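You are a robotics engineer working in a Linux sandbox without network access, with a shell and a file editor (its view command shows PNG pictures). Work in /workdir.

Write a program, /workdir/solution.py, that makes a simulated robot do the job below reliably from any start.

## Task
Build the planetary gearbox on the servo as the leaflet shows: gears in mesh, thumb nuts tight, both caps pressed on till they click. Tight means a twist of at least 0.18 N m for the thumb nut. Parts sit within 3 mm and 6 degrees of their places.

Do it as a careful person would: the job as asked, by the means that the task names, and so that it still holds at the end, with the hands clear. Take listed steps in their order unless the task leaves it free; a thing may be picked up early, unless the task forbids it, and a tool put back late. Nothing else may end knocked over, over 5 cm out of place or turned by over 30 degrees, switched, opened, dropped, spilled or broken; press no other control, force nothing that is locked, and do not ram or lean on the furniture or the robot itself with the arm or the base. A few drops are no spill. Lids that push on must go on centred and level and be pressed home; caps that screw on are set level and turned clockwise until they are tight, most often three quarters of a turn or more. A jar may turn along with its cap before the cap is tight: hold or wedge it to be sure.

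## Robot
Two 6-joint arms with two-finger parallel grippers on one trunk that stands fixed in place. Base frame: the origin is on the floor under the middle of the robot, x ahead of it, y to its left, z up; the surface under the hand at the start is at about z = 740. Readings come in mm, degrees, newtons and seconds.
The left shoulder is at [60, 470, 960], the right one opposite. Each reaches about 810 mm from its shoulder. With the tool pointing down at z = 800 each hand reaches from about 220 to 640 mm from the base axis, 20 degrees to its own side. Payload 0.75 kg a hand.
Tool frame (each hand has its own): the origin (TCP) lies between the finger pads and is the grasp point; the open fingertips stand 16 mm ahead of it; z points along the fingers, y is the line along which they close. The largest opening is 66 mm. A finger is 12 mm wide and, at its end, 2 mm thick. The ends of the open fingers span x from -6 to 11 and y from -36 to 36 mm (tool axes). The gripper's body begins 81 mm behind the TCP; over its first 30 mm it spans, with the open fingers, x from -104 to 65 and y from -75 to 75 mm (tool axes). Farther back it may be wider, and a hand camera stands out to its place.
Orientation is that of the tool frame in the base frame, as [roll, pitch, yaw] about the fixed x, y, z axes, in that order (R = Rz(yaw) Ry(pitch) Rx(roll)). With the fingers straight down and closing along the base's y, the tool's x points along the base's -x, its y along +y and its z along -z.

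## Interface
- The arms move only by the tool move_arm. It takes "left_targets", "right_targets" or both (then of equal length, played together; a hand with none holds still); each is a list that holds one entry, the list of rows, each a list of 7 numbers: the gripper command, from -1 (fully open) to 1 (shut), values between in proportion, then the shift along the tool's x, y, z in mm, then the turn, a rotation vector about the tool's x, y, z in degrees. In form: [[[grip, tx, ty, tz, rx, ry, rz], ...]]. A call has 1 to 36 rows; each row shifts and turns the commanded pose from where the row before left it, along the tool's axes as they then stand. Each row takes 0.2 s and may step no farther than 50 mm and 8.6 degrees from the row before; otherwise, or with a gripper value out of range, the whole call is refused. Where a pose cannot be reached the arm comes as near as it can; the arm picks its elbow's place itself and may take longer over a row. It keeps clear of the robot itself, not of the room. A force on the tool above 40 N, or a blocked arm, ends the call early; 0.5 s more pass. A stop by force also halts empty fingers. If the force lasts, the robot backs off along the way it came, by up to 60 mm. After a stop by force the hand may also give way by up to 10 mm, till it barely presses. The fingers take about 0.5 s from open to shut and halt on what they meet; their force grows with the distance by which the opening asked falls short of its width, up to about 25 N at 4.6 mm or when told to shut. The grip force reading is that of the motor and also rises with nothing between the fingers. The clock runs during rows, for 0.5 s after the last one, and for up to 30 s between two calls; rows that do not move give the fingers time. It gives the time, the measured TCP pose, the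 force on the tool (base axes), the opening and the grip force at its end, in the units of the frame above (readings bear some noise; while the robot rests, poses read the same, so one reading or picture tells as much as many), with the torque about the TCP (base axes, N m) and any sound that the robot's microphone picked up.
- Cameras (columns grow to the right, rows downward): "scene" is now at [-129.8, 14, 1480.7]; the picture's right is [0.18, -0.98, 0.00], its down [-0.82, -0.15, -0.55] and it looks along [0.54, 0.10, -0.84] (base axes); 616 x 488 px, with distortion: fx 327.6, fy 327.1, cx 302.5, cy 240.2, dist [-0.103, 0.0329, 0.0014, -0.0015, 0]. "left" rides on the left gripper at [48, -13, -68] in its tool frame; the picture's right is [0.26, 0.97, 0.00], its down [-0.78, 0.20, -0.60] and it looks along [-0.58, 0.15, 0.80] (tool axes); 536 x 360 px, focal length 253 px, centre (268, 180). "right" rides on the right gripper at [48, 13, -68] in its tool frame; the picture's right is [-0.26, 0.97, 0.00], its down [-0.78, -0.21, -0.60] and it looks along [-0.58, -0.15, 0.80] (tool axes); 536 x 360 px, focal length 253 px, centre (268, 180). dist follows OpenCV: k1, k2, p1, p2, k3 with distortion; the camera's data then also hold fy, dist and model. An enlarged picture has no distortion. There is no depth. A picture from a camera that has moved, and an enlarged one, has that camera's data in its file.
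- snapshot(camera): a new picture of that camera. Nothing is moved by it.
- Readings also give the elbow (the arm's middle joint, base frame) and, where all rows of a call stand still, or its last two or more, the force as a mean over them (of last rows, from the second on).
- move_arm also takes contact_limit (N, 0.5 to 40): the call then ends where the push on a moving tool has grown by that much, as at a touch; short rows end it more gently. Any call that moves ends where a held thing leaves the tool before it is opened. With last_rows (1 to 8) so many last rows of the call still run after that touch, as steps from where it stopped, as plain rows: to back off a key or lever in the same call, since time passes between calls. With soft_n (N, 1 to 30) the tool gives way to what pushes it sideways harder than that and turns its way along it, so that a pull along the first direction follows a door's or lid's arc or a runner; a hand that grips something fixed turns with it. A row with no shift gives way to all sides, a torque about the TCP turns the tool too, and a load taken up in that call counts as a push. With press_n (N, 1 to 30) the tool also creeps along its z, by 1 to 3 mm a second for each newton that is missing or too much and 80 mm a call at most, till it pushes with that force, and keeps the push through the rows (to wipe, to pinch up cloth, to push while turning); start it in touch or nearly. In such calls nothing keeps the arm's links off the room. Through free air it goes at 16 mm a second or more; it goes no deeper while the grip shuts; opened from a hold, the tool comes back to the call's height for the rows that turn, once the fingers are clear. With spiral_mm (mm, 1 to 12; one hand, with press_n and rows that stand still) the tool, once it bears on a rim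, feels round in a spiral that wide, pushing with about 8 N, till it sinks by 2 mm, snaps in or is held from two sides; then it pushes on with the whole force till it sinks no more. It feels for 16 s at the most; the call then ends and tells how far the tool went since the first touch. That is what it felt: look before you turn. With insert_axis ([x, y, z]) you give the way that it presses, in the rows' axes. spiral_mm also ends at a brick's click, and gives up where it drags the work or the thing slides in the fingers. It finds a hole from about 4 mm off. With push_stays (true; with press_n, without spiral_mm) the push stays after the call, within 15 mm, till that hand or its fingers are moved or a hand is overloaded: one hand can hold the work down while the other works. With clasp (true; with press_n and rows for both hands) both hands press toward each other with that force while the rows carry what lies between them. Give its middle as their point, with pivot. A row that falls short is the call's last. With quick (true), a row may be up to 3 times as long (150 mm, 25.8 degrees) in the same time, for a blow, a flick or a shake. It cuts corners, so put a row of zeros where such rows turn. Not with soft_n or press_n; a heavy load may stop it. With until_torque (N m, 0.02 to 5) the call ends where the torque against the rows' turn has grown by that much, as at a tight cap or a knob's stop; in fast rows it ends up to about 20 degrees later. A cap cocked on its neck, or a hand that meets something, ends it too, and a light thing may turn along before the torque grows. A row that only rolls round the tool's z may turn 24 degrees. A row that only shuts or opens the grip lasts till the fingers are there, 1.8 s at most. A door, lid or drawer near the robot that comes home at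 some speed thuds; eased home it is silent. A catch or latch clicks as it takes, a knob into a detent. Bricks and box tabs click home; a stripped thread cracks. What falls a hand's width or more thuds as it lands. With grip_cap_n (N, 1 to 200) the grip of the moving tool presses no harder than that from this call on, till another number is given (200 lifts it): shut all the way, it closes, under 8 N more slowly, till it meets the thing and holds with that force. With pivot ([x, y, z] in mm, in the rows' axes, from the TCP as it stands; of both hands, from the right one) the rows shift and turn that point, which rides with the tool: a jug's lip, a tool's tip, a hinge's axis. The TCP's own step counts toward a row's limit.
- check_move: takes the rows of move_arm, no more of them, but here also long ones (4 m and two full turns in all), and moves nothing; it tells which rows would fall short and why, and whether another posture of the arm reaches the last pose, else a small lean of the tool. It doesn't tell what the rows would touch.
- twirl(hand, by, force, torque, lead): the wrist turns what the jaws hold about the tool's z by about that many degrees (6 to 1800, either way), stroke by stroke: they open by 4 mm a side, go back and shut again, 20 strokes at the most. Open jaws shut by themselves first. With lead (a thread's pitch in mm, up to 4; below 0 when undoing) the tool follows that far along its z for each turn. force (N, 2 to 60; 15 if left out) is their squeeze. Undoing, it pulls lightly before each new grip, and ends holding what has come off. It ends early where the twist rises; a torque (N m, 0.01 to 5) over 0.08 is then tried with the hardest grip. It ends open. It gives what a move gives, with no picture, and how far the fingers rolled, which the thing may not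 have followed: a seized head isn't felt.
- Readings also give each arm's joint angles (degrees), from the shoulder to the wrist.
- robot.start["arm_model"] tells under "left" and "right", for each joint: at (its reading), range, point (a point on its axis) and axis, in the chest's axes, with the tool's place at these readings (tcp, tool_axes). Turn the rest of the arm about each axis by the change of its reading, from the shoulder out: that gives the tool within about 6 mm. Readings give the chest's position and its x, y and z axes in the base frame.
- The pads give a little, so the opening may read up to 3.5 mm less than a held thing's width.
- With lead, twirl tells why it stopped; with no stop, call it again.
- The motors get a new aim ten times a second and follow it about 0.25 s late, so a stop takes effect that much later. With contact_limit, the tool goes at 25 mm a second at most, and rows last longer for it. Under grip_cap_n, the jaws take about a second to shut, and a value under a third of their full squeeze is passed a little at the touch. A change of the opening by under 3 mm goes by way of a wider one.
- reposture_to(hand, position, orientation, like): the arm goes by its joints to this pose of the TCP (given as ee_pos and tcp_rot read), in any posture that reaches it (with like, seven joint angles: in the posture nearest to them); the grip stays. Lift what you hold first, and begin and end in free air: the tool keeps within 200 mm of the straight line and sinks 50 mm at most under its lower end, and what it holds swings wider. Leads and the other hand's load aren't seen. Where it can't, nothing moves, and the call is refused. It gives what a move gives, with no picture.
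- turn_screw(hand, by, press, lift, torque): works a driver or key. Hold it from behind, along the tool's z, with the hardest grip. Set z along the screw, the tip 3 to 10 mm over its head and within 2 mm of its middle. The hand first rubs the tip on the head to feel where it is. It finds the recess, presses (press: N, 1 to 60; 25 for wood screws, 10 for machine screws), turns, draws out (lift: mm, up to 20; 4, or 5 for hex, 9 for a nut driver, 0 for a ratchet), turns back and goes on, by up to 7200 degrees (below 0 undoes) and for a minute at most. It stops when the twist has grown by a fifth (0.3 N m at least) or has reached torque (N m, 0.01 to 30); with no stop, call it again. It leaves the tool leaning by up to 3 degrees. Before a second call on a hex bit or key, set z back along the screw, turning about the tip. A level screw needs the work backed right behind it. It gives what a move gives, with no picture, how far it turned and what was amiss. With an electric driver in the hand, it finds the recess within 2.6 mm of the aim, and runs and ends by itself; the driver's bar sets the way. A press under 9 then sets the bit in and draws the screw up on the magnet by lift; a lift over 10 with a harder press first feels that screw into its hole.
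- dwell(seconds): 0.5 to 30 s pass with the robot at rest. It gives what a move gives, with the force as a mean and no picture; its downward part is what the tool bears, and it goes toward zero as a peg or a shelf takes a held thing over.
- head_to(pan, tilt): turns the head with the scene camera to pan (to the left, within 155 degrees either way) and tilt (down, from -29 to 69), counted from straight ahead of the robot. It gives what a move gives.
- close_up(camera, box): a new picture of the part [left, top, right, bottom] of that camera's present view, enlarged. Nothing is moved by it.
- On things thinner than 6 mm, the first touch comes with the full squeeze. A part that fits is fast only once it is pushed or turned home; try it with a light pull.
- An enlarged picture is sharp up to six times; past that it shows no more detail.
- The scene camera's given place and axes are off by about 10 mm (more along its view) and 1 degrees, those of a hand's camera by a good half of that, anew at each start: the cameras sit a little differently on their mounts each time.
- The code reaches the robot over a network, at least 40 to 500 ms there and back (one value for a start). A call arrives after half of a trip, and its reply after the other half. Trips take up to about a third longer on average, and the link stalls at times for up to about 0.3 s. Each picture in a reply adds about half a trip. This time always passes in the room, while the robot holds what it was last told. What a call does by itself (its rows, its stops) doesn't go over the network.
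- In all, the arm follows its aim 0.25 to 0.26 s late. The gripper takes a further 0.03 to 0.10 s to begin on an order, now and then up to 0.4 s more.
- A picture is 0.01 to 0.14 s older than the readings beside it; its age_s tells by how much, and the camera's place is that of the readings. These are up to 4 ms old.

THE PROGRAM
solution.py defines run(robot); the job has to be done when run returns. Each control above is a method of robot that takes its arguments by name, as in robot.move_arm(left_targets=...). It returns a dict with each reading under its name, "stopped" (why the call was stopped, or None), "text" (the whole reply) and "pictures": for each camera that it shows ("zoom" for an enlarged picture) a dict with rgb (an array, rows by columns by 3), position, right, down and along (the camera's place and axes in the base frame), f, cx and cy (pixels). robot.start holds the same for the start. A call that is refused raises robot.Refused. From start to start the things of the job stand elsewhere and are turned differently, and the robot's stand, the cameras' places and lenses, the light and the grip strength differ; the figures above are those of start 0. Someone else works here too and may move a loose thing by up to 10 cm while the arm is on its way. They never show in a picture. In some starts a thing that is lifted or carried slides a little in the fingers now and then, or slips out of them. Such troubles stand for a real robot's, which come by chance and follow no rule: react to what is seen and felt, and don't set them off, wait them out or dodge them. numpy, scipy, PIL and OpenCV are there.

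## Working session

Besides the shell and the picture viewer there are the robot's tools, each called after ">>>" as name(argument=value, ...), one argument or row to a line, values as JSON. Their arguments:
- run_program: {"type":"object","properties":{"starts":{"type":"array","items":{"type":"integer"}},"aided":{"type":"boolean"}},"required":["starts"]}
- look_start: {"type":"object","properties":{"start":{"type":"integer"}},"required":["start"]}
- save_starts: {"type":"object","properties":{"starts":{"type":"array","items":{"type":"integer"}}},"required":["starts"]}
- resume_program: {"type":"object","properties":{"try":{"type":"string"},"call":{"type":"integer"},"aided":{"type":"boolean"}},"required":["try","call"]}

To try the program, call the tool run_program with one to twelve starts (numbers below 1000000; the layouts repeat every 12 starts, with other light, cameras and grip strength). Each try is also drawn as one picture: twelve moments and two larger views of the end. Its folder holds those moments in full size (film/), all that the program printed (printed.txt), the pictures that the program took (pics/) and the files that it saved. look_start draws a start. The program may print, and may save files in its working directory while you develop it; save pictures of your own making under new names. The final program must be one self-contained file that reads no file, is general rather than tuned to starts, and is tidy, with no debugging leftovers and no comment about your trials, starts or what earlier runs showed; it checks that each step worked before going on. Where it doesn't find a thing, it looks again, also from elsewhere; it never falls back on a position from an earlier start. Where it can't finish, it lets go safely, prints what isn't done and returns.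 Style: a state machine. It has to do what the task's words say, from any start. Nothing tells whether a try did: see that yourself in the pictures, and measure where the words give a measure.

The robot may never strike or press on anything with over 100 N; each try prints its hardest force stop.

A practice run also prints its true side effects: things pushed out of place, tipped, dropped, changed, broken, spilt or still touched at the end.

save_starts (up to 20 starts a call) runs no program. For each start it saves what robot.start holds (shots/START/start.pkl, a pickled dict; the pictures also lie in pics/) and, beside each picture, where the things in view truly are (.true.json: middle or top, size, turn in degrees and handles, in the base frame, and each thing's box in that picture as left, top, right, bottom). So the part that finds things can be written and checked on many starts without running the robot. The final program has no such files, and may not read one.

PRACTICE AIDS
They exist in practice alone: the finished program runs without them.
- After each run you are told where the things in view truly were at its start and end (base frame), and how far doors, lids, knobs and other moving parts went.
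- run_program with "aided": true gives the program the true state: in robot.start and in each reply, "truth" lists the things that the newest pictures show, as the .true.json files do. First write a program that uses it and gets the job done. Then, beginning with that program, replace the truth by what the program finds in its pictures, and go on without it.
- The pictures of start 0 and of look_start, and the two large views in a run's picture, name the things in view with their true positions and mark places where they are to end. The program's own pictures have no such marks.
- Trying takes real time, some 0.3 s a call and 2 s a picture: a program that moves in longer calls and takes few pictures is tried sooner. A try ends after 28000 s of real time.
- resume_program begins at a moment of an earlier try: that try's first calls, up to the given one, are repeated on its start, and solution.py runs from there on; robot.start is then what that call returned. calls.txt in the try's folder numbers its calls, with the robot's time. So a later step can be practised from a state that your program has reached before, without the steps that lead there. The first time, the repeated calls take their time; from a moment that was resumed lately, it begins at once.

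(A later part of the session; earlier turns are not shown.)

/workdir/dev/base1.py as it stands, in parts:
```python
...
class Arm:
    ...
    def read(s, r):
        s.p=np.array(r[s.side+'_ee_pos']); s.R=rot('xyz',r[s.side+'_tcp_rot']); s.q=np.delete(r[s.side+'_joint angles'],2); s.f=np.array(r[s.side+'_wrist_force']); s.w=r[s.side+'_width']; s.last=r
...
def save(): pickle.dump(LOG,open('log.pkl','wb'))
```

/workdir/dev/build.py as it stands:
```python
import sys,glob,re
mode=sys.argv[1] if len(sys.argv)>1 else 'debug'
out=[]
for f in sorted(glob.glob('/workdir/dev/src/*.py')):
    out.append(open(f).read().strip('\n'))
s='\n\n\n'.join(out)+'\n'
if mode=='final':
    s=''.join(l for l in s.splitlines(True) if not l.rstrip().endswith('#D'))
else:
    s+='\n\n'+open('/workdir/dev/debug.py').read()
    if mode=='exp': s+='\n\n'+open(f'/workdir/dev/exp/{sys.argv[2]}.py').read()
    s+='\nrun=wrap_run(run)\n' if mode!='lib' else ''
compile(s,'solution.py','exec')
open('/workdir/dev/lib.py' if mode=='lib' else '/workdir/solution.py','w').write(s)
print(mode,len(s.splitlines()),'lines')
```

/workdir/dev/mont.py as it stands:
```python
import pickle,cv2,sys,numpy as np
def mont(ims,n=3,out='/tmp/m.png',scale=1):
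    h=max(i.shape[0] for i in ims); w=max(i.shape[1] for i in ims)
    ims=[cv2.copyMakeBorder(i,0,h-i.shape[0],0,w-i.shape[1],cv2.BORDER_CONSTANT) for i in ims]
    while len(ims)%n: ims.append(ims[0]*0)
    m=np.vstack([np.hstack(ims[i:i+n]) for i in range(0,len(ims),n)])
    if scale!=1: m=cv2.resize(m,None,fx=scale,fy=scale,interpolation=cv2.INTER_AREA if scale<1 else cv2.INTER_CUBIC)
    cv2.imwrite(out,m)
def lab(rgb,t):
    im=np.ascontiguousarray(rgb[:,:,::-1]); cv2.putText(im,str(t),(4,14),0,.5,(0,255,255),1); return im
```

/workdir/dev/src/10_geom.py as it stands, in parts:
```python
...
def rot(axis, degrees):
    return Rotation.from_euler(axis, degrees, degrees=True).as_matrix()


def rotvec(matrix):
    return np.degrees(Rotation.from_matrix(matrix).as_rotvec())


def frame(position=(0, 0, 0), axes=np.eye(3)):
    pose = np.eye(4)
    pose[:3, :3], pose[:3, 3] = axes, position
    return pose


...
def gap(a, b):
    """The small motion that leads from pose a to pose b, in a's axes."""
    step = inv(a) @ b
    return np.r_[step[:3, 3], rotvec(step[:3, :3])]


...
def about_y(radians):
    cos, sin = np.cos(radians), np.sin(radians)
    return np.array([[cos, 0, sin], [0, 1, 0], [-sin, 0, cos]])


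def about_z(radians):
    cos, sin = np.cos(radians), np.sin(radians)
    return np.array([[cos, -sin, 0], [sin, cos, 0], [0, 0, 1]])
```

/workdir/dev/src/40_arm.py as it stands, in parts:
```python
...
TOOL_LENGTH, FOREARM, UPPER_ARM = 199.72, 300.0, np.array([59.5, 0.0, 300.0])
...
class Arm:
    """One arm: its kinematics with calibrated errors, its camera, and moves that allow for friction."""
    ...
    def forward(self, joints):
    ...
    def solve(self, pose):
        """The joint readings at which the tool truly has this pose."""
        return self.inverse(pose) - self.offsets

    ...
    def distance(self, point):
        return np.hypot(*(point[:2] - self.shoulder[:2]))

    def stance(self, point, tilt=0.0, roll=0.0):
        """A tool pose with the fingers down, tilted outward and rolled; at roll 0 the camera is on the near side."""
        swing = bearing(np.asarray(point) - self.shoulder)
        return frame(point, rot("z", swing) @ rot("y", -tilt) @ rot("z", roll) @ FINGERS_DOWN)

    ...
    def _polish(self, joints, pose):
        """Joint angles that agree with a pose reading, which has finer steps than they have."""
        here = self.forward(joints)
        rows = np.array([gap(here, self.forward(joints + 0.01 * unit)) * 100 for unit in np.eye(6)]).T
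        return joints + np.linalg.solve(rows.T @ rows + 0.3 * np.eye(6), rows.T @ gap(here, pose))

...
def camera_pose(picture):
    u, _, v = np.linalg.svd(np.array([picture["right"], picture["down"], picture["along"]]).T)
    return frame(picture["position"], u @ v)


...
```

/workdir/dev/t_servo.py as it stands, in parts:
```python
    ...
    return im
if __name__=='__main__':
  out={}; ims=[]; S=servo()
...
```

```bash
cd /workdir/dev; cat ../runs/006_start0/log.txt; tail -qn1 ../runs/006_start*/log.txt; grep -h '>>' ../runs/006_start*/log.txt | cut -c12- | sort | uniq -c | sort -rn | head
cat > d6.py <<'E'
from lib import *
from mont import *
import time
def unkeep(p):
    p=dict(p); p['rgb']=cv2.imdecode(p['rgb'],1); return p
def load(st):
    d=pickle.load(open(f'/workdir/runs/006_start{st}/data.pkl','rb'))
    d['start']['pictures']={k:unkeep(v) for k,v in d['start']['pictures'].items()}
    d['scene']=[unkeep(p) for p in d['scene']]; d['fing']=[(s,w,unkeep(p)) for s,w,p in d['fing']]; d['views']=[(s,j,unkeep(p),c) for s,j,p,c in d['views']]
    return d
class Fake:
    def __init__(s,d): s.start=d['start']
E
python3 build.py lib; python3 - <<'E'
from d6 import *
d=load(11); print([(round(p['f']),round(p['cx']),round(p['cy'])) for p in d['scene']])
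mont([lab(p['rgb'],k) for k,p in enumerate(d['scene'])],4,scale=.8)
E
```

```text
   6    6.8 left park [ 0.21 -0.19 -4.8   0.3  -1.01  0.43] [ 0.08 -0.29 -0.16 -0.13  0.01  0.68]
  12   14.0 right park [ 1.42  1.71 -4.21 -0.01 -1.08 -0.09] [-0.14 -0.05 -0.31  0.    0.09 -0.1 ]
  23   25.1 left [528.58 128.33 914.  ] q [  36.13   39.18   62.52   -0.36   64.82 -119.24] miss [-3.09 -6.88 12.49  1.47 -0.48 -0.57] dq [ 0.   -0.16  0.3  -0.    0.13  0.05]
  25   27.4 left [500.99 234.55 914.  ] q [  28.05   15.54  102.35    0.34   31.31 -120.6 ] miss [ 3.81  7.14 -3.76 -0.77  0.27  0.27] dq [-0.01 -0.08  0.12  0.02  0.08  0.02]
  27   30.0 left [359.84 309.89 974.  ] q [ 28.   -19.04 131.12  -0.43  37.54 -89.09] miss [ 1.43 -0.28 -4.79 -0.38  0.3  -0.65] dq [ 0.1  -0.06  0.03  0.06  0.11  0.04]
  29   33.7 left [536.28 215.72 974.  ] q [ 28.34  42.35  44.04   0.25  95.2  -30.22] miss [-1.56 -2.82 13.    1.01  1.25  0.49] dq [ 0.04 -0.04  0.09  0.05  0.05  0.08]
  31   36.4 left [463.93 175.45 914.  ] q [36.16 21.61 89.35 -0.23 53.44 -0.31] miss [-0.56  0.06 -3.37 -0.17 -0.59  0.51] dq [ 0.02  0.02 -0.05  0.04  0.04  0.01]
  33   39.0 left [334.64 269.71 974.  ] q [ 36.06 -18.68 130.95   0.18  36.84  30.37] miss [-2.1  -1.43 -3.5   0.53 -0.73 -0.55] dq [ 0.03  0.   -0.08  0.03  0.04  0.01]
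  35   42.1 left [447.74  94.26 974.  ] q [43.99 42.33 43.95 -0.17 95.19 59.55] miss [-1.47  0.57 12.4  -1.36  0.6   0.33] dq [-0.05 -0.04  0.09  0.02  0.01 -0.02]
  37   45.8 left [390.28 149.92 974.  ] q [ 43.92   2.65 107.56   0.49  38.63 120.06] miss [ 1.07 -2.48 -8.26  0.9   0.78 -0.6 ] dq [-0.08 -0.03  0.03 -0.07  0.03 -0.02]
  40   57.5 right [485.02 -75.45 974.  ] q [  42.73   27.33   74.88   -0.09   49.3  -120.12] miss [-2.49  7.39 11.41 -1.37 -0.65 -0.07] dq [-0.   -0.26  0.45  0.08  0.01 -0.01]
  42   61.0 right [425.98 -20.12 974.  ] q [ 50.68  37.    52.95   0.23  75.47 -60.23] miss [ 2.16  1.52  2.57 -0.45  0.05  0.02] dq [ 0.04 -0.22  0.33  0.07  0.02  0.05]
  44   63.2 right [375.48 -82.18 974.  ] q [ 50.94  10.81  96.83  -0.25  41.38 -59.78] miss [-3.39 -5.77 -4.79  0.91 -0.38 -0.03] dq [ 0.08 -0.28  0.39  0.03 -0.02  0.02]
  46   65.9 right [485.02 -75.45 974.  ] q [ 42.78  26.18  75.22   0.32  49.36 -30.1 ] miss [ 3.88  2.27  2.6  -0.55  0.56  0.18] dq [ 0.06 -0.18  0.27  0.05 -0.05  0.03]
  48   68.5 right [339.12  -7.79 974.  ] q [58.84 18.36 86.76 -0.13 44.31 -0.06] miss [-2.84 -0.53 -0.56  0.1  -0.58 -0.13] dq [ 0.07 -0.21  0.21  0.01  0.01  0.06]
  50   71.2 right [375.48 -82.18 974.  ] q [50.72 10.82 97.45  0.29 41.21 29.86] miss [-2.61  0.85 -2.49 -0.37 -0.39  0.21] dq [ 0.03 -0.14  0.14 -0.03  0.01  0.02]
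  52   73.5 right [425.98 -20.12 914.  ] q [51.06 29.84 80.76 -0.48 39.99 30.52] miss [ 1.85  0.02  2.31  0.47  0.4  -0.02] dq [ 0.02 -0.15  0.2  -0.01  0.01  0.07]
  54   76.9 right [359.8   26.45 974.  ] q [58.89 25.69 75.45  0.39 48.69 89.5 ] miss [ 1.24 -1.4  -0.81 -0.17  0.3  -0.27] dq [-0.02 -0.14  0.13  0.01  0.07 -0.01]
  55   81.4 real 181 s, cpu 1 s
  55   81.4 real 181 s, cpu 1 s
  55   92.7 real 194 s, cpu 1 s
  55   80.7 real 161 s, cpu 1 s
  55   73.5 real 167 s, cpu 1 s
  55   78.3 real 163 s, cpu 1 s
  55   98.6 real 198 s, cpu 1 s
  55   73.5 real 168 s, cpu 1 s
  55   72.1 real 170 s, cpu 1 s
  55   72.2 real 168 s, cpu 1 s
  55   71.5 real 151 s, cpu 1 s
  55   78.3 real 159 s, cpu 1 s
  55   88.7 real 182 s, cpu 1 s
lib 685 lines
[(323, 302, 240), (558, 293, 235), (1259, 702, 136), (1241, 309, 80), (1151, -82, 29), (1513, 636, 427), (1485, 241, 373), (1400, -148, 320)]
```

View /tmp/m.png

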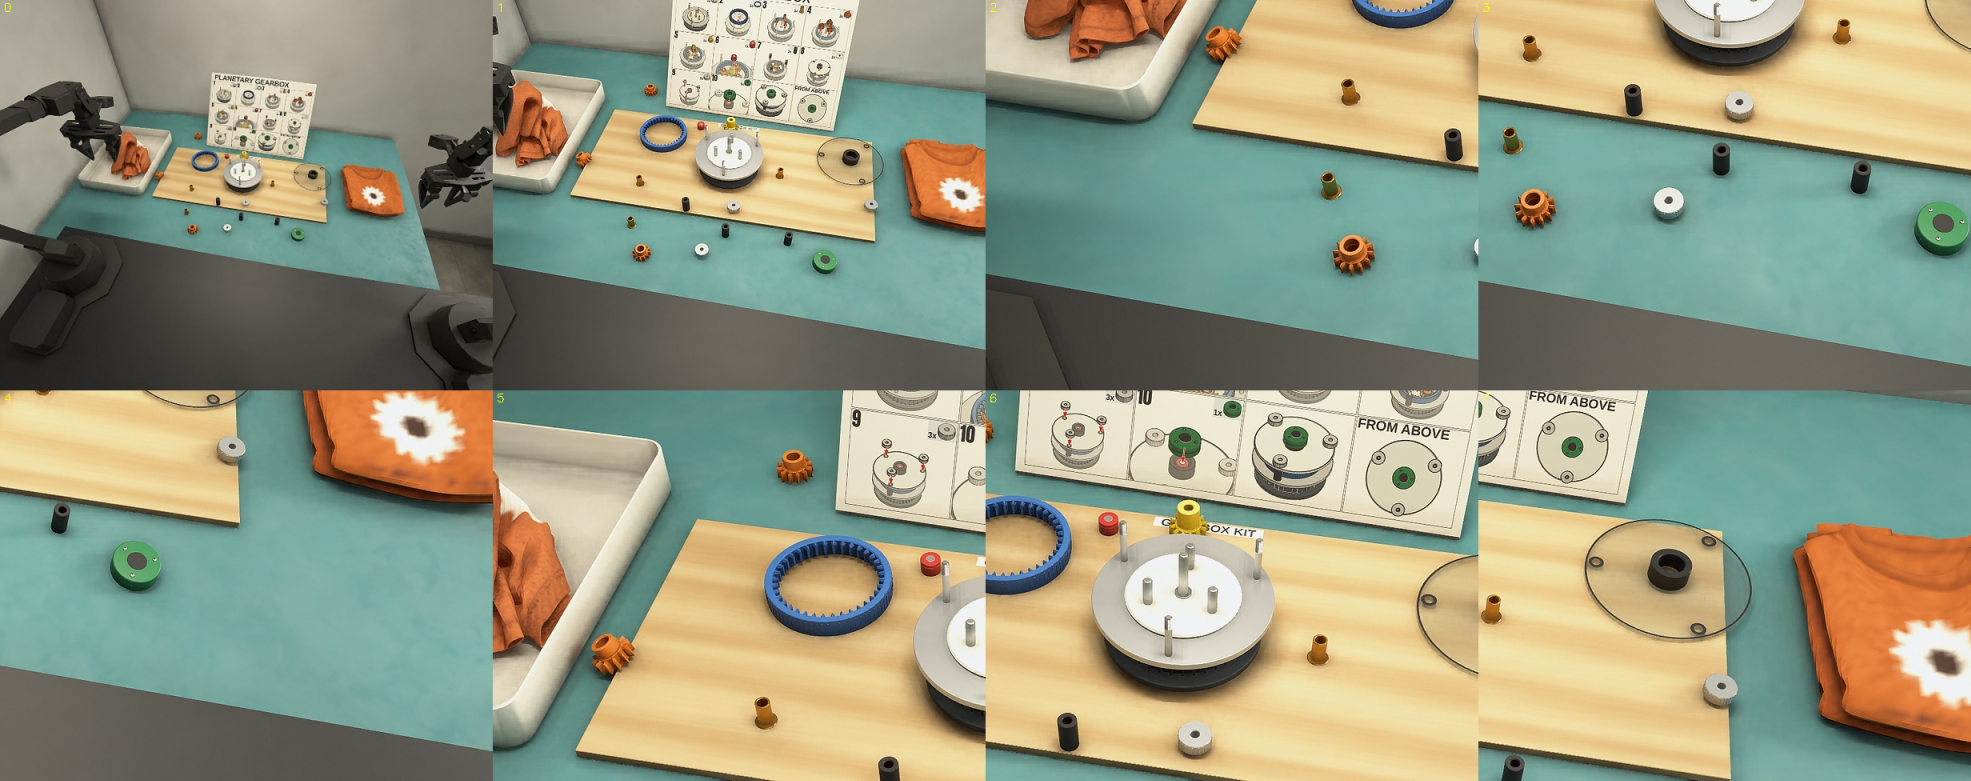

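```bash
cd /workdir/dev; cat > t_lag.py <<'E'
from d6 import *
rows=[]
for st in range(12):
    d=load(st); A={s:Arm(Fake(d),s) for s in ('left','right')}; last={}
    for s,j,p,c in d['views']:
        a=A[s]
        prev=last.get(s, a.solve(a.stance(np.array([330,480 if s=='left' else -400,1000.]))))
        j2=a._polish(j,camera_pose(p)@inv(a.stated_mount))
        line=a.line(a.forward(prev),a.forward(j)); dirn=np.sign(line[-1]-(line[-2] if len(line)>1 else prev))
        T=a.forward(j); el=a.shoulder+about_z(a.sign*np.radians(j[0]))@about_y(np.radians(j[1]))@UPPER_ARM; w=T[:3,3]-200*T[:3,2]
        rows.append([st,s=='right',*j,*(c-j),*dirn,*(j2-j),a.distance(el)*np.sign(j[1]+11.2),a.distance(w),a.distance(T[:3,3]),*(line[-1]-(line[-2] if len(line)>1 else prev))]); last[s]=j
R=np.array(rows,float); np.save('/tmp/lag.npy',R)
import matplotlib; matplotlib.use('Agg'); import matplotlib.pyplot as plt
f,ax=plt.subplots(3,4,figsize=(18,11))
for k in range(6):
    x=R[:,27] if k<2 else (R[:,27]-R[:,26] if k==2 else R[:,28]-R[:,27])
    ax.flat[k].scatter(x+np.random.randn(len(x))*2,R[:,8+k],c=R[:,14+k],cmap='coolwarm',s=12); ax.flat[k].set_title('lag q%d'%k)
    ax.flat[6+k].scatter(R[:,0]+.3*R[:,1],R[:,20+k],c=R[:,14+k],cmap='coolwarm',s=12); ax.flat[6+k].set_title('dq q%d'%k)
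plt.tight_layout(); plt.savefig('/tmp/m.png',dpi=80)
E
python3 t_lag.py; grep -A12 '^2[0-3] ' ../runs/006_start0/replies.txt | cut -c1-900 | tail -32
```

```text
20 close_up {'camera': 'scene', 'box': [249.92750734164028, 159.23200292237908, 383.79523203841427, 265.2830575522909]}
4.53 times; it has an f, cx and cy of its own
21 close_up {'camera': 'scene', 'box': [336.95327916704576, 168.7647684549101, 474.96365290219813, 278.0976619334074]}
4.27 times; it has an f, cx and cy of its own
22 move_arm {'left_targets': [[[-1.0, -7.31, -10.59, 5.27, 0.09, 0.15, 5.45], [-1.0, -8.3, -9.84, 5.26, 0.09, 0.15, 5.45], [-1.0, -6.85, -8.96, 2.81, 0.01, -0.39, 5.19], [-1.0, -7.62, -8.31, 2.86, 0.01, -0.39, 5.19], [-1.0, -8.3, -7.58, 2.92, -0.02, -0.39, 5.03], [-1.0, -8.92, -6.82, 2.97, -0.02, -0.39, 5.03], [-1.0, -9.3, -5.55, 3.04, -0.19, -0.34, 4.93], [-1.0, -9.73, -4.74, 3.08, -0.19, -0.34, 4.93], [-1.0, -10.31, -4.32, 3.13, -0.1, -0.4, 4.74], [-1.0, -10.61, -3.46, 3.19, -0.1, -0.4, 4.74], [-1.0, -10.82, -2.58, 3.26, -0.13, -0.39, 4.61], [-1.0, -10.97, -1.71, 3.33, -0.13, -0.39, 4.61], [-1.0, -10.99, -0.77, 3.41, -0.19, -0.36, 4.51], [-1.0, -11.0, 0.08, 3.47, -0.19, -0.36, 4.51], [-1.0, -10.98, 0.88, 3.55, -0.21, -0.35, 4.39], [-1.0, -10.86, 1.7, 3.62, -0.21, -0.35, 4.39], [-1.0, -10.67, 2.51, 3.69, -0.25, -0.33, 4.29], [-1.0, -10.43, 3.29, 3.77, -0.25, -0.33, 4.29], [-1.0, -10.05,
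time_s: 25.1
left_ee_pos: [525.8, 131.3, 900.0]
left_tcp_rot: [168.4, -6.8, 25.2]
left_wrist_force: [-3.5, 2.1, -0.1]
left_moment: [-0.09, -0.06, 0.02]
left_width: 66.0
left_grasp_force: 0.0
left_joint angles: [36.1, 39.1, 0.0, 62.6, -0.4, 64.8, -119.2]
left_elbow: [250.5, 332.9, 1154.2]
right_ee_pos: [327.3, -399.5, 1004.0]
right_tcp_rot: [-180.0, 1.1, -165.4]
right_wrist_force: [1.0, 0.0, -0.2]
--
23 close_up {'camera': 'left', 'box': [0.0, 0.0, 536.0, 360.0]}
1.00 times; it has an f, cx and cy of its own
24 move_arm {'left_targets': [[[-1.0, 12.19, -30.28, -24.59, -6.1, 4.17, -2.53], [-1.0, 10.0, -31.68, -13.3, -4.25, 3.65, -2.26], [-1.0, 11.07, -26.92, -13.31, -3.64, 3.54, -2.12], [-1.0, 0.92, -2.27, -1.26, -0.29, 0.31, -0.18], [-1.0, 0.39, -0.97, -0.55, -0.13, 0.13, -0.08], [-1.0, -0.0, -0.0, 0.0, -0.0, 0.0, -0.0]]]}
time_s: 27.4
left_ee_pos: [505.4, 231.9, 921.3]
left_tcp_rot: [152.7, -14.8, 35.2]
left_wrist_force: [2.5, -2.1, -0.8]
left_moment: [0.04, 0.06, -0.01]
left_width: 66.0
left_grasp_force: 0.1
left_joint angles: [28.1, 15.5, 0.0, 102.4, 0.3, 31.3, -120.6]
left_elbow: [180.4, 405.5, 1231.8]
right_ee_pos: [327.2, -399.5, 1004.0]Traceback (most recent call last):
  File "/workdir/dev/t_lag.py", line 13, in <module>
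    import matplotlib; matplotlib.use('Agg'); import matplotlib.pyplot as plt
    ^^^^^^^^^^^^^^^^^
ModuleNotFoundError: No module named 'matplotlib'
```

View /tmp/m.png

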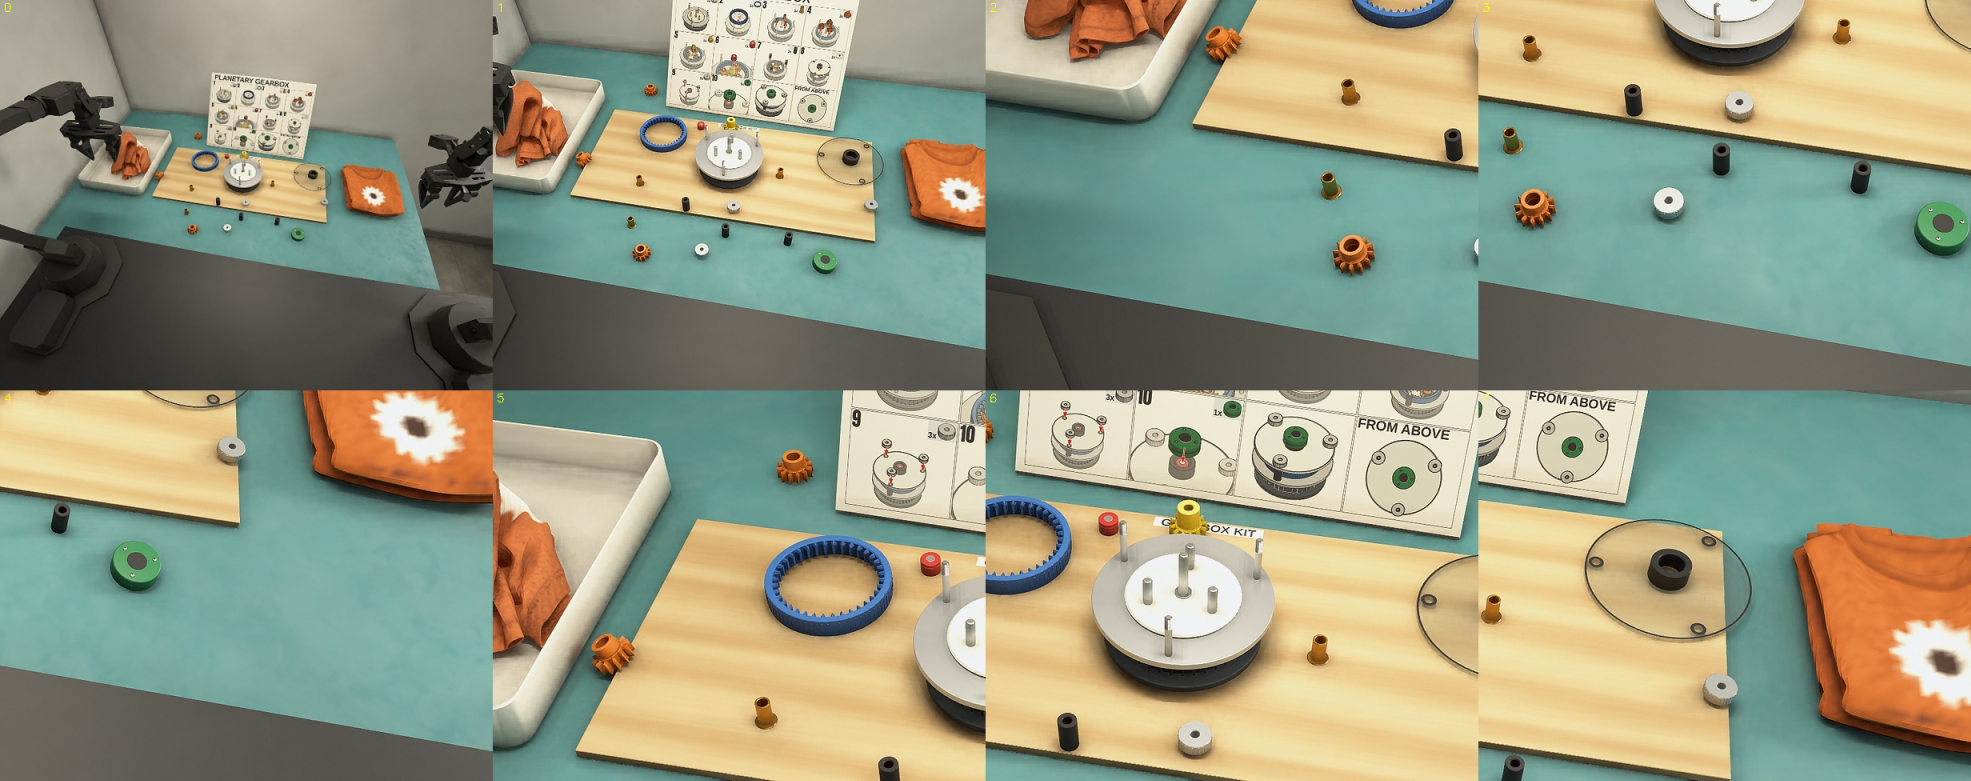

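```bash
cd /workdir/dev; cat >> mont.py <<'E'
def plot(x,y,c=None,title='',W=400,H=260,line=False):
    x=np.asarray(x,float); y=np.asarray(y,float); im=np.full((H,W,3),255,'u1'); c=np.zeros(len(x),int) if c is None else np.asarray(c).astype(int)
    x0,x1,y0,y1=x.min(),x.max()+1e-6,y.min(),y.max()+1e-6; U=lambda v:int(45+(v-x0)/(x1-x0)*(W-55)); V=lambda v:int(H-20-(v-y0)/(y1-y0)*(H-40))
    for v in np.linspace(y0,y1,6): cv2.line(im,(45,V(v)),(W,V(v)),(225,225,225)); cv2.putText(im,'%.2f'%v,(0,V(v)+4),0,.38,(0,0,0))
    for v in np.linspace(x0,x1,5): cv2.putText(im,'%.4g'%v,(U(v)-15,H-4),0,.38,(0,0,0))
    cols=[(0,0,0),(0,0,255),(0,160,0),(200,0,200),(0,160,220),(160,160,0),(255,0,0)]
    for k,(a,b,cc) in enumerate(zip(x,y,c)):
        cv2.circle(im,(U(a),V(b)),2,cols[cc%7 if cc>=0 else cc],-1)
        if line and k and c[k-1]==cc: cv2.line(im,(U(a),V(b)),(U(x[k-1]),V(y[k-1])),cols[cc%7])
    cv2.putText(im,title,(60,12),0,.45,(0,0,0)); return im
E
python3 - <<'E'
from mont import *
R=np.load('/tmp/lag.npy'); ims=[]
for k in range(6):
    x=R[:,27] if k<2 else (R[:,27]-R[:,26] if k==2 else R[:,28]-R[:,27])
    ims.append(plot(x+np.random.randn(len(x))*2,R[:,8+k],R[:,14+k],'lag q%d'%k))
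for k in (0,1,2): ims.append(plot(R[:,0]+.4*R[:,1],R[:,20+k],R[:,14+k],'dq q%d'%k))
mont(ims,3)
E
```

```text
(no output)
```

View /tmp/m.png

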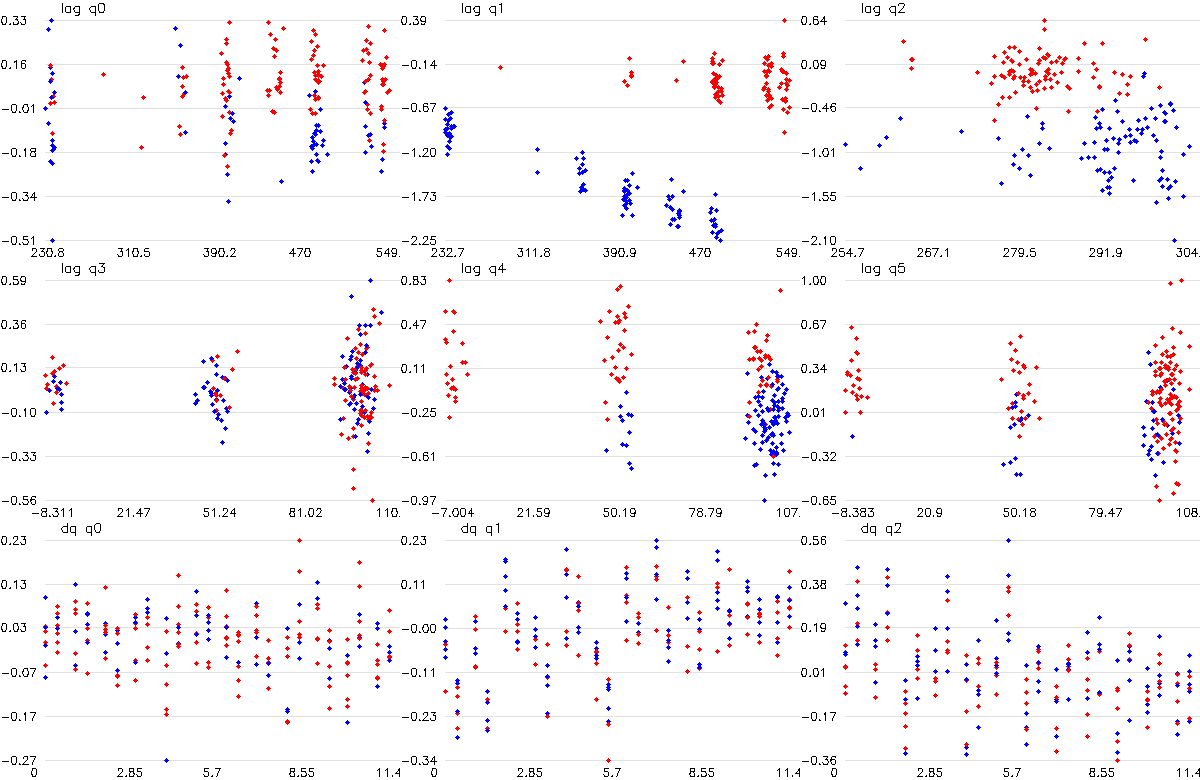

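```bash
cd /workdir/dev; cat > t_noise.py <<'E'
from d6 import *
import re,ast
def replies(path):
    out={}
    for m in re.finditer(r'^(\d+) (\w+) (\{.*\})\n((?:(?!\d+ \w+ \{).*\n)*)',open(path).read(),re.M):
        r={'ctl':m[2],'args':m[3]}
        for l in m[4].splitlines():
            if ': ' in l:
                k,v=l.split(': ',1)
                try: r[k]=ast.literal_eval(v)
                except Exception: r[k]=v
        out[int(m[1])]=r
    return out
if __name__=='__main__':
  E=[];M=[];MJ=[];F=[]
  for st in range(12):
    d=load(st); A={s:Arm(Fake(d),s) for s in ('left','right')}; rp=replies(f'/workdir/runs/006_start{st}/replies.txt')
    ks=[k for k in rp if k>21 and rp[k]['ctl']=='close_up']; m={'left':[],'right':[]}; mj={'left':[],'right':[]}
    for k,(s,j,p,c) in zip(ks,d['views']):
        r=rp[k-1]; P=frame(r[s+'_ee_pos'],rot('xyz',r[s+'_tcp_rot'])); J=A[s].forward(np.delete(r[s+'_joint angles'],2))
        E.append(gap(J,P)); m[s].append(gap(A[s].stated_mount,inv(P)@camera_pose(p))); mj[s].append(gap(A[s].stated_mount,inv(J)@camera_pose(p)))
    for s in m: M+=list(m[s]-np.mean(m[s],0)); MJ+=list(mj[s]-np.mean(mj[s],0)); F.append(np.mean(m[s],0))
    if st==0: print({k:v for k,v in p.items() if k!='rgb'}); print(np.array(m['left'])); print([ (rp[k]['left_ee_pos'],rp[k]['left_tcp_rot']) for k in (38,39,41,43,45) if 'left_ee_pos' in rp[k]])
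  np.set_printoptions(precision=3)
  print('pose vs fk',np.std(E,0),np.mean(E,0)); print('cam vs pose',np.std(M,0)); print('cam vs fk',np.std(MJ,0)); print('start mount vs mean',np.std(F,0))
E
python3 t_noise.py
```

```text
{'position': array([ 304.7,   29.5, 1038.3]), 'right': array([0.65, 0.59, 0.49]), 'down': array([ 0.42, -0.81,  0.41]), 'along': array([ 0.63, -0.06, -0.77]), 'f': 466.4, 'cx': 136.3, 'cy': 279.3, 'age_s': 0.102}
[[-1.54  0.44  0.12  0.01 -0.04 -0.12]
 [-0.77  0.3  -0.07  0.   -0.06 -0.1 ]
 [-0.51  0.59  0.19  0.01 -0.11 -0.09]
 [-0.59 -0.19 -0.12  0.09 -0.01 -0.09]
 [-0.3   0.16 -0.    0.06 -0.03 -0.01]
 [-0.54  0.29 -0.11  0.02 -0.   -0.03]
 [ 0.52  0.31  0.24  0.04 -0.04 -0.04]
 [-0.35  0.6   0.3  -0.04 -0.06 -0.01]]
[([326.8, 483.0, 995.7], [179.4, -1.0, -178.2]), ([327.9, 483.1, 996.2], [179.5, -0.8, -178.1]), ([328.3, 483.2, 996.5], [179.5, -0.8, -178.1]), ([328.4, 483.2, 996.6], [179.5, -0.8, -178.1]), ([328.5, 483.4, 996.9], [179.5, -0.8, -178.1])]
pose vs fk [0.298 0.314 0.312 0.05  0.047 0.071] [-0.11  -0.001  0.058  0.    -0.049 -0.003]
cam vs pose [0.584 0.449 0.337 0.046 0.042 0.036]
cam vs fk [0.618 0.534 0.386 0.058 0.053 0.051]
start mount vs mean [0.499 0.386 0.406 0.037 0.039 0.03 ]
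```

```bash
cd /workdir/dev; python3 - <<'E'
from t_noise import *
np.set_printoptions(precision=2)
for s in ('left',):
  ref=None
  for st in range(12):
    d=load(st); a=Arm(Fake(d),s); rp=replies(f'/workdir/runs/006_start{st}/replies.txt')
    ks=[k for k in rp if k>21 and rp[k]['ctl']=='close_up']; m=[]
    if ref is None: ref=a.stated_mount; print(ref)
    G=lambda M:np.r_[M[:3,3]-ref[:3,3],rotvec(M[:3,:3]@ref[:3,:3].T)]
    for k,(ss,j,p,c) in zip(ks,d['views']):
        if ss!=s: continue
        r=rp[k-1]; P=frame(r[s+'_ee_pos'],rot('xyz',r[s+'_tcp_rot'])); m.append(G(inv(P)@camera_pose(p)))
    f=[G(inv(frame(rp[k][s+'_ee_pos'],rot('xyz',rp[k][s+'_tcp_rot'])))@camera_pose(d['fing'][i][2]))[:3] for i,k in ((0,2),(1,4))]
    print(st,G(a.stated_mount)[:3],np.median(m,0)[:3],np.std(m,0)[:3],*f)
print(d['views'][0][2]['right'].tolist())
E
grep -h 'right_ee_pos' ../runs/006_start0/replies.txt | head -18 | tr '\n' ' ' | sed 's/right_ee_pos://g'
```

```text
[[  0.25  -0.78  -0.58  48.15]
 [  0.97   0.2    0.15 -12.11]
 [ -0.    -0.6    0.8  -69.11]
 [  0.     0.     0.     1.  ]]
0 [0. 0. 0.] [-0.34 -0.41 -0.14] [0.29 0.52 0.1 ] [-0.01  0.08 -0.07] [-0.01  0.18 -0.07]
1 [ 0.15 -0.31  0.02] [-0.46 -0.48 -0.2 ] [0.33 0.38 0.2 ] [ 0.29 -0.19  0.  ] [ 0.17 -0.37  0.09]
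2 [-0.98 -1.09  0.4 ] [-1.05 -0.68  0.49] [0.59 0.75 0.21] [-0.9  -1.03  0.48] [-0.9  -1.03  0.48]
3 [-0.22 -0.03  0.1 ] [-0.66 -0.47  0.07] [0.24 0.22 0.17] [-0.27 -0.03  0.08] [-0.27 -0.03 -0.02]
4 [-2.73 -0.19  1.7 ] [-1.85  0.36  1.92] [0.85 0.67 0.24] [-2.69 -0.26  1.67] [-2.67 -0.24  1.63]
5 [ 0.01 -0.47  0.25] [-0.42 -0.61 -0.24] [0.4  0.25 0.16] [ 0.1  -0.45  0.21] [ 0.1  -0.55  0.21]
6 [-0.78 -1.18  0.47] [-0.78 -0.77  0.56] [0.46 0.62 0.22] [-0.38 -1.23  0.47] [-0.5  -1.33  0.48]
7 [-1.01 -1.15  0.35] [-0.6  -0.67  0.71] [0.48 0.46 0.19] [-0.93 -0.73  0.34] [-1.05 -0.73  0.36]
8 [-0.71  0.54 -0.27] [-0.62 -0.   -0.02] [0.84 0.56 0.2 ] [-0.75  0.64 -0.2 ] [-1.03  0.34 -0.12]
9 [-0.63 -1.29  0.56] [-0.82 -0.72  0.57] [0.58 0.79 0.28] [-0.66 -1.19  0.51] [-0.56 -1.21  0.54]
10 [-1.04 -0.2   0.22] [-0.7  -0.24  0.24] [0.79 0.54 0.12] [-1.15 -0.19  0.11] [-1.05 -0.17  0.19]
11 [-1.17 -0.53  0.89] [-0.67 -0.18  0.64] [0.54 0.49 0.25] [-1.14 -0.49  0.89] [-1.14 -0.49  0.89]
[0.6214, -0.6331, 0.4616]
 [339.3, -93.8, 1027.7]  [339.3, -93.9, 1027.6]  [339.2, -93.9, 1027.5]  [339.1, -94.0, 1027.4]  [339.1, -94.0, 1027.4]  [339.1, -94.1, 1027.4]  [339.0, -94.1, 1027.5]  [328.2, -398.7, 1004.2]  [328.0, -398.8, 1004.1]  [327.3, -399.5, 1004.0]  [327.2, -399.5, 1004.0]  [327.1, -399.6, 1004.0]  [327.1, -399.8, 1004.0]  [327.0, -399.8, 1004.1]  [327.0, -399.9, 1004.1]  [327.0, -400.0, 1004.2]  [326.9, -400.0, 1004.3]  [327.0, -399.9, 1004.3] 
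```

```bash
cd /workdir/dev; python3 - <<'E'
import numpy as np
np.set_printoptions(precision=4,suppress=True,linewidth=200)
R=np.load('/tmp/lag.npy'); e=R[:,8:14]; s=R[:,14:20]; re,rw,rt=R[:,26:29].T; step=R[:,29:35]
def fit(name,y,X,m):
    X=np.array(X).T[m]; y=y[m]; c=np.linalg.lstsq(X,y,rcond=None)[0]; print(name,len(y),c,'rms %.2f'%np.std(y-X@c))
one=np.ones(len(R))
for j,X in ((0,[one]),(1,[rw]),(1,[rw,rt-rw]),(1,[one,re,rw,rt]),(2,[one]),(2,[rw-re,rt-rw]),(3,[one]),(4,[one,rt-rw]),(5,[one])):
    for sg in (1,-1): fit(f'q{j} {sg}',e[:,j],X,(s[:,j]==sg)&(np.abs(step[:,j])>(.5 if j!=3 else .05)))
for st in range(12):
  for sd in (0,1):
    m=(R[:,0]==st)&(R[:,1]==sd); print(st,sd,'up',np.round((e[:,1]/rw)[m&(s[:,1]<0)]*500,1),'el-',np.round(e[m&(s[:,2]<0),2],1),'el+',np.round(e[m&(s[:,2]>0),2],1))
E
```

```text
q0 1 90 [0.1178] rms 0.10
q0 -1 37 [-0.1359] rms 0.13
q1 1 92 [-0.0007] rms 0.20
q1 -1 94 [-0.0042] rms 0.14
q1 1 92 [-0.0007  0.0001] rms 0.20
q1 -1 94 [-0.0045  0.001 ] rms 0.14
q1 1 92 [ 0.1649  0.0003 -0.001  -0.0001] rms 0.20
q1 -1 94 [-1.2092 -0.0055  0.0013 -0.0008] rms 0.13
q2 1 95 [-0.0086] rms 0.21
q2 -1 96 [-0.9401] rms 0.36
q2 1 95 [ 0.0005 -0.0016] rms 0.21
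q2 -1 96 [-0.003  -0.0011] rms 0.36
q3 1 65 [0.0106] rms 0.16
q3 -1 57 [0.052] rms 0.18
q4 1 78 [ 0.216  -0.0006] rms 0.28
q4 -1 93 [-0.5296  0.0021] rms 0.22
q5 1 127 [0.1803] rms 0.26
q5 -1 26 [-0.1473] rms 0.22
0 0 up [-2.4 -2.1 -2.1 -2.6 -2. ] el- [-1.5 -0.1 -0. ] el+ [ 0.4  0.2  0.   0.2 -0. ]
0 1 up [-2.3 -2.3 -2.3 -1.8] el- [-0.8 -1.4 -1.1 -0.6 -1.5] el+ [ 0.1 -0.2 -0.1]
1 0 up [-1.9 -2.1 -2.3] el- [-1.5 -1.2 -1.3 -0.8 -1.3] el+ [-0.2  0.3  0.2]
1 1 up [-2.1 -2.2 -2.1 -1.9 -2. ] el- [-0.9 -1.1 -0.8 -1.4] el+ [-0.1  0.  -0.2 -0.5]
2 0 up [-2.2 -1.8 -2.1 -2.1 -2. ] el- [-0.7 -0.4 -0.4] el+ [ 0.2 -0.1  0.1 -0.  -0.2]
2 1 up [-2.1 -2.  -1.9 -2.1] el- [-0.9 -1.1 -1.  -0.5] el+ [ 0.2 -0.2 -0.1 -0. ]
3 0 up [-2.1 -2.  -1.6 -2.  -1.8] el- [-1.2 -1.5 -1. ] el+ [-0.  -0.1  0.  -0.2  0. ]
3 1 up [-2.  -2.2 -1.8 -2.1] el- [-1.3 -1.1 -1.  -1.4] el+ [-0.2  0.2 -0.3 -0.2]
4 0 up [-1.7 -2.1 -1.9 -1.9] el- [-0.6 -1.2 -0.5 -1.1] el+ [-0.1  0.1  0.  -0.2]
4 1 up [-2.2 -2.  -2.3 -2.1] el- [-0.5 -0.9 -1.  -1.4] el+ [ 0.2 -0.1  0.5  0.2]
5 0 up [-2.  -2.2 -2.4 -2.3] el- [-0.7 -0.8 -0.9 -1.2] el+ [-0.  0. -0. -0.]
5 1 up [-2.2 -2.3 -2.1 -2.2 -2.1] el- [-0.7 -1.4 -0.7 -0.7] el+ [-0.   0.3  0.1  0.2]
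6 0 up [-1.9 -2.2 -2.5 -2.2] el- [-0.7 -1.4 -0.7 -0.9] el+ [-0.1  0.2 -0.1  0.1]
6 1 up [-2.1 -2.2 -2.1] el- [-0.7 -1.4 -0.6 -0.9] el+ [-0.2  0.4 -0.1 -0. ]
7 0 up [-1.8 -1.9 -2.2 -2.3] el- [-0.5 -0.8 -0.8 -0.6] el+ [-0.3 -0.1  0.4  0.1]
7 1 up [-2.  -2.2 -2.1 -2.2] el- [-1.3 -0.4 -1.  -0.6] el+ [-0.3 -0.1 -0.1 -0. ]
8 0 up [-2.3 -2.4 -2.3 -1.7 -2.3] el- [-0.6 -0.6 -0.9] el+ [ 0.1 -0.3  0.1 -0.   0.1]
8 1 up [-2.2 -1.7 -2.3 -2. ] el- [-0.5 -1.4 -0.7 -1.2 -0.7] el+ [ 0.2 -0.3  0.1]
9 0 up [-2.1 -1.7 -1.8 -1.5 -1.7] el- [-1.2 -2.1 -1.6] el+ [ 0.  -0.2 -0.3 -0.4 -0.5]
9 1 up [-2.2 -2.3 -2.3 -2.3] el- [-0.6 -1.  -0.8 -1.2 -0.8] el+ [-0.2  0.  -0. ]
10 0 up [-2.1 -2.2 -1.4 -1.8] el- [-0.9 -0.8 -0.7 -1.3] el+ [ 0.1 -0.1 -0.6 -0.5]
10 1 up [-2.2 -2.1 -2.  -2.4] el- [-0.4 -1.  -1.6 -0.9] el+ [ 0.1  0.2 -0.2  0.6]
11 0 up [-1.9 -2.3 -2.3 -2.3] el- [-0.9 -1.3 -0.5 -0.6] el+ [-0.1  0.3  0.1  0.3]
11 1 up [-2.2 -2.3 -2. ] el- [-0.9 -0.9 -0.9 -1.6 -1.1] el+ [-0.   0.2 -0.2]
```

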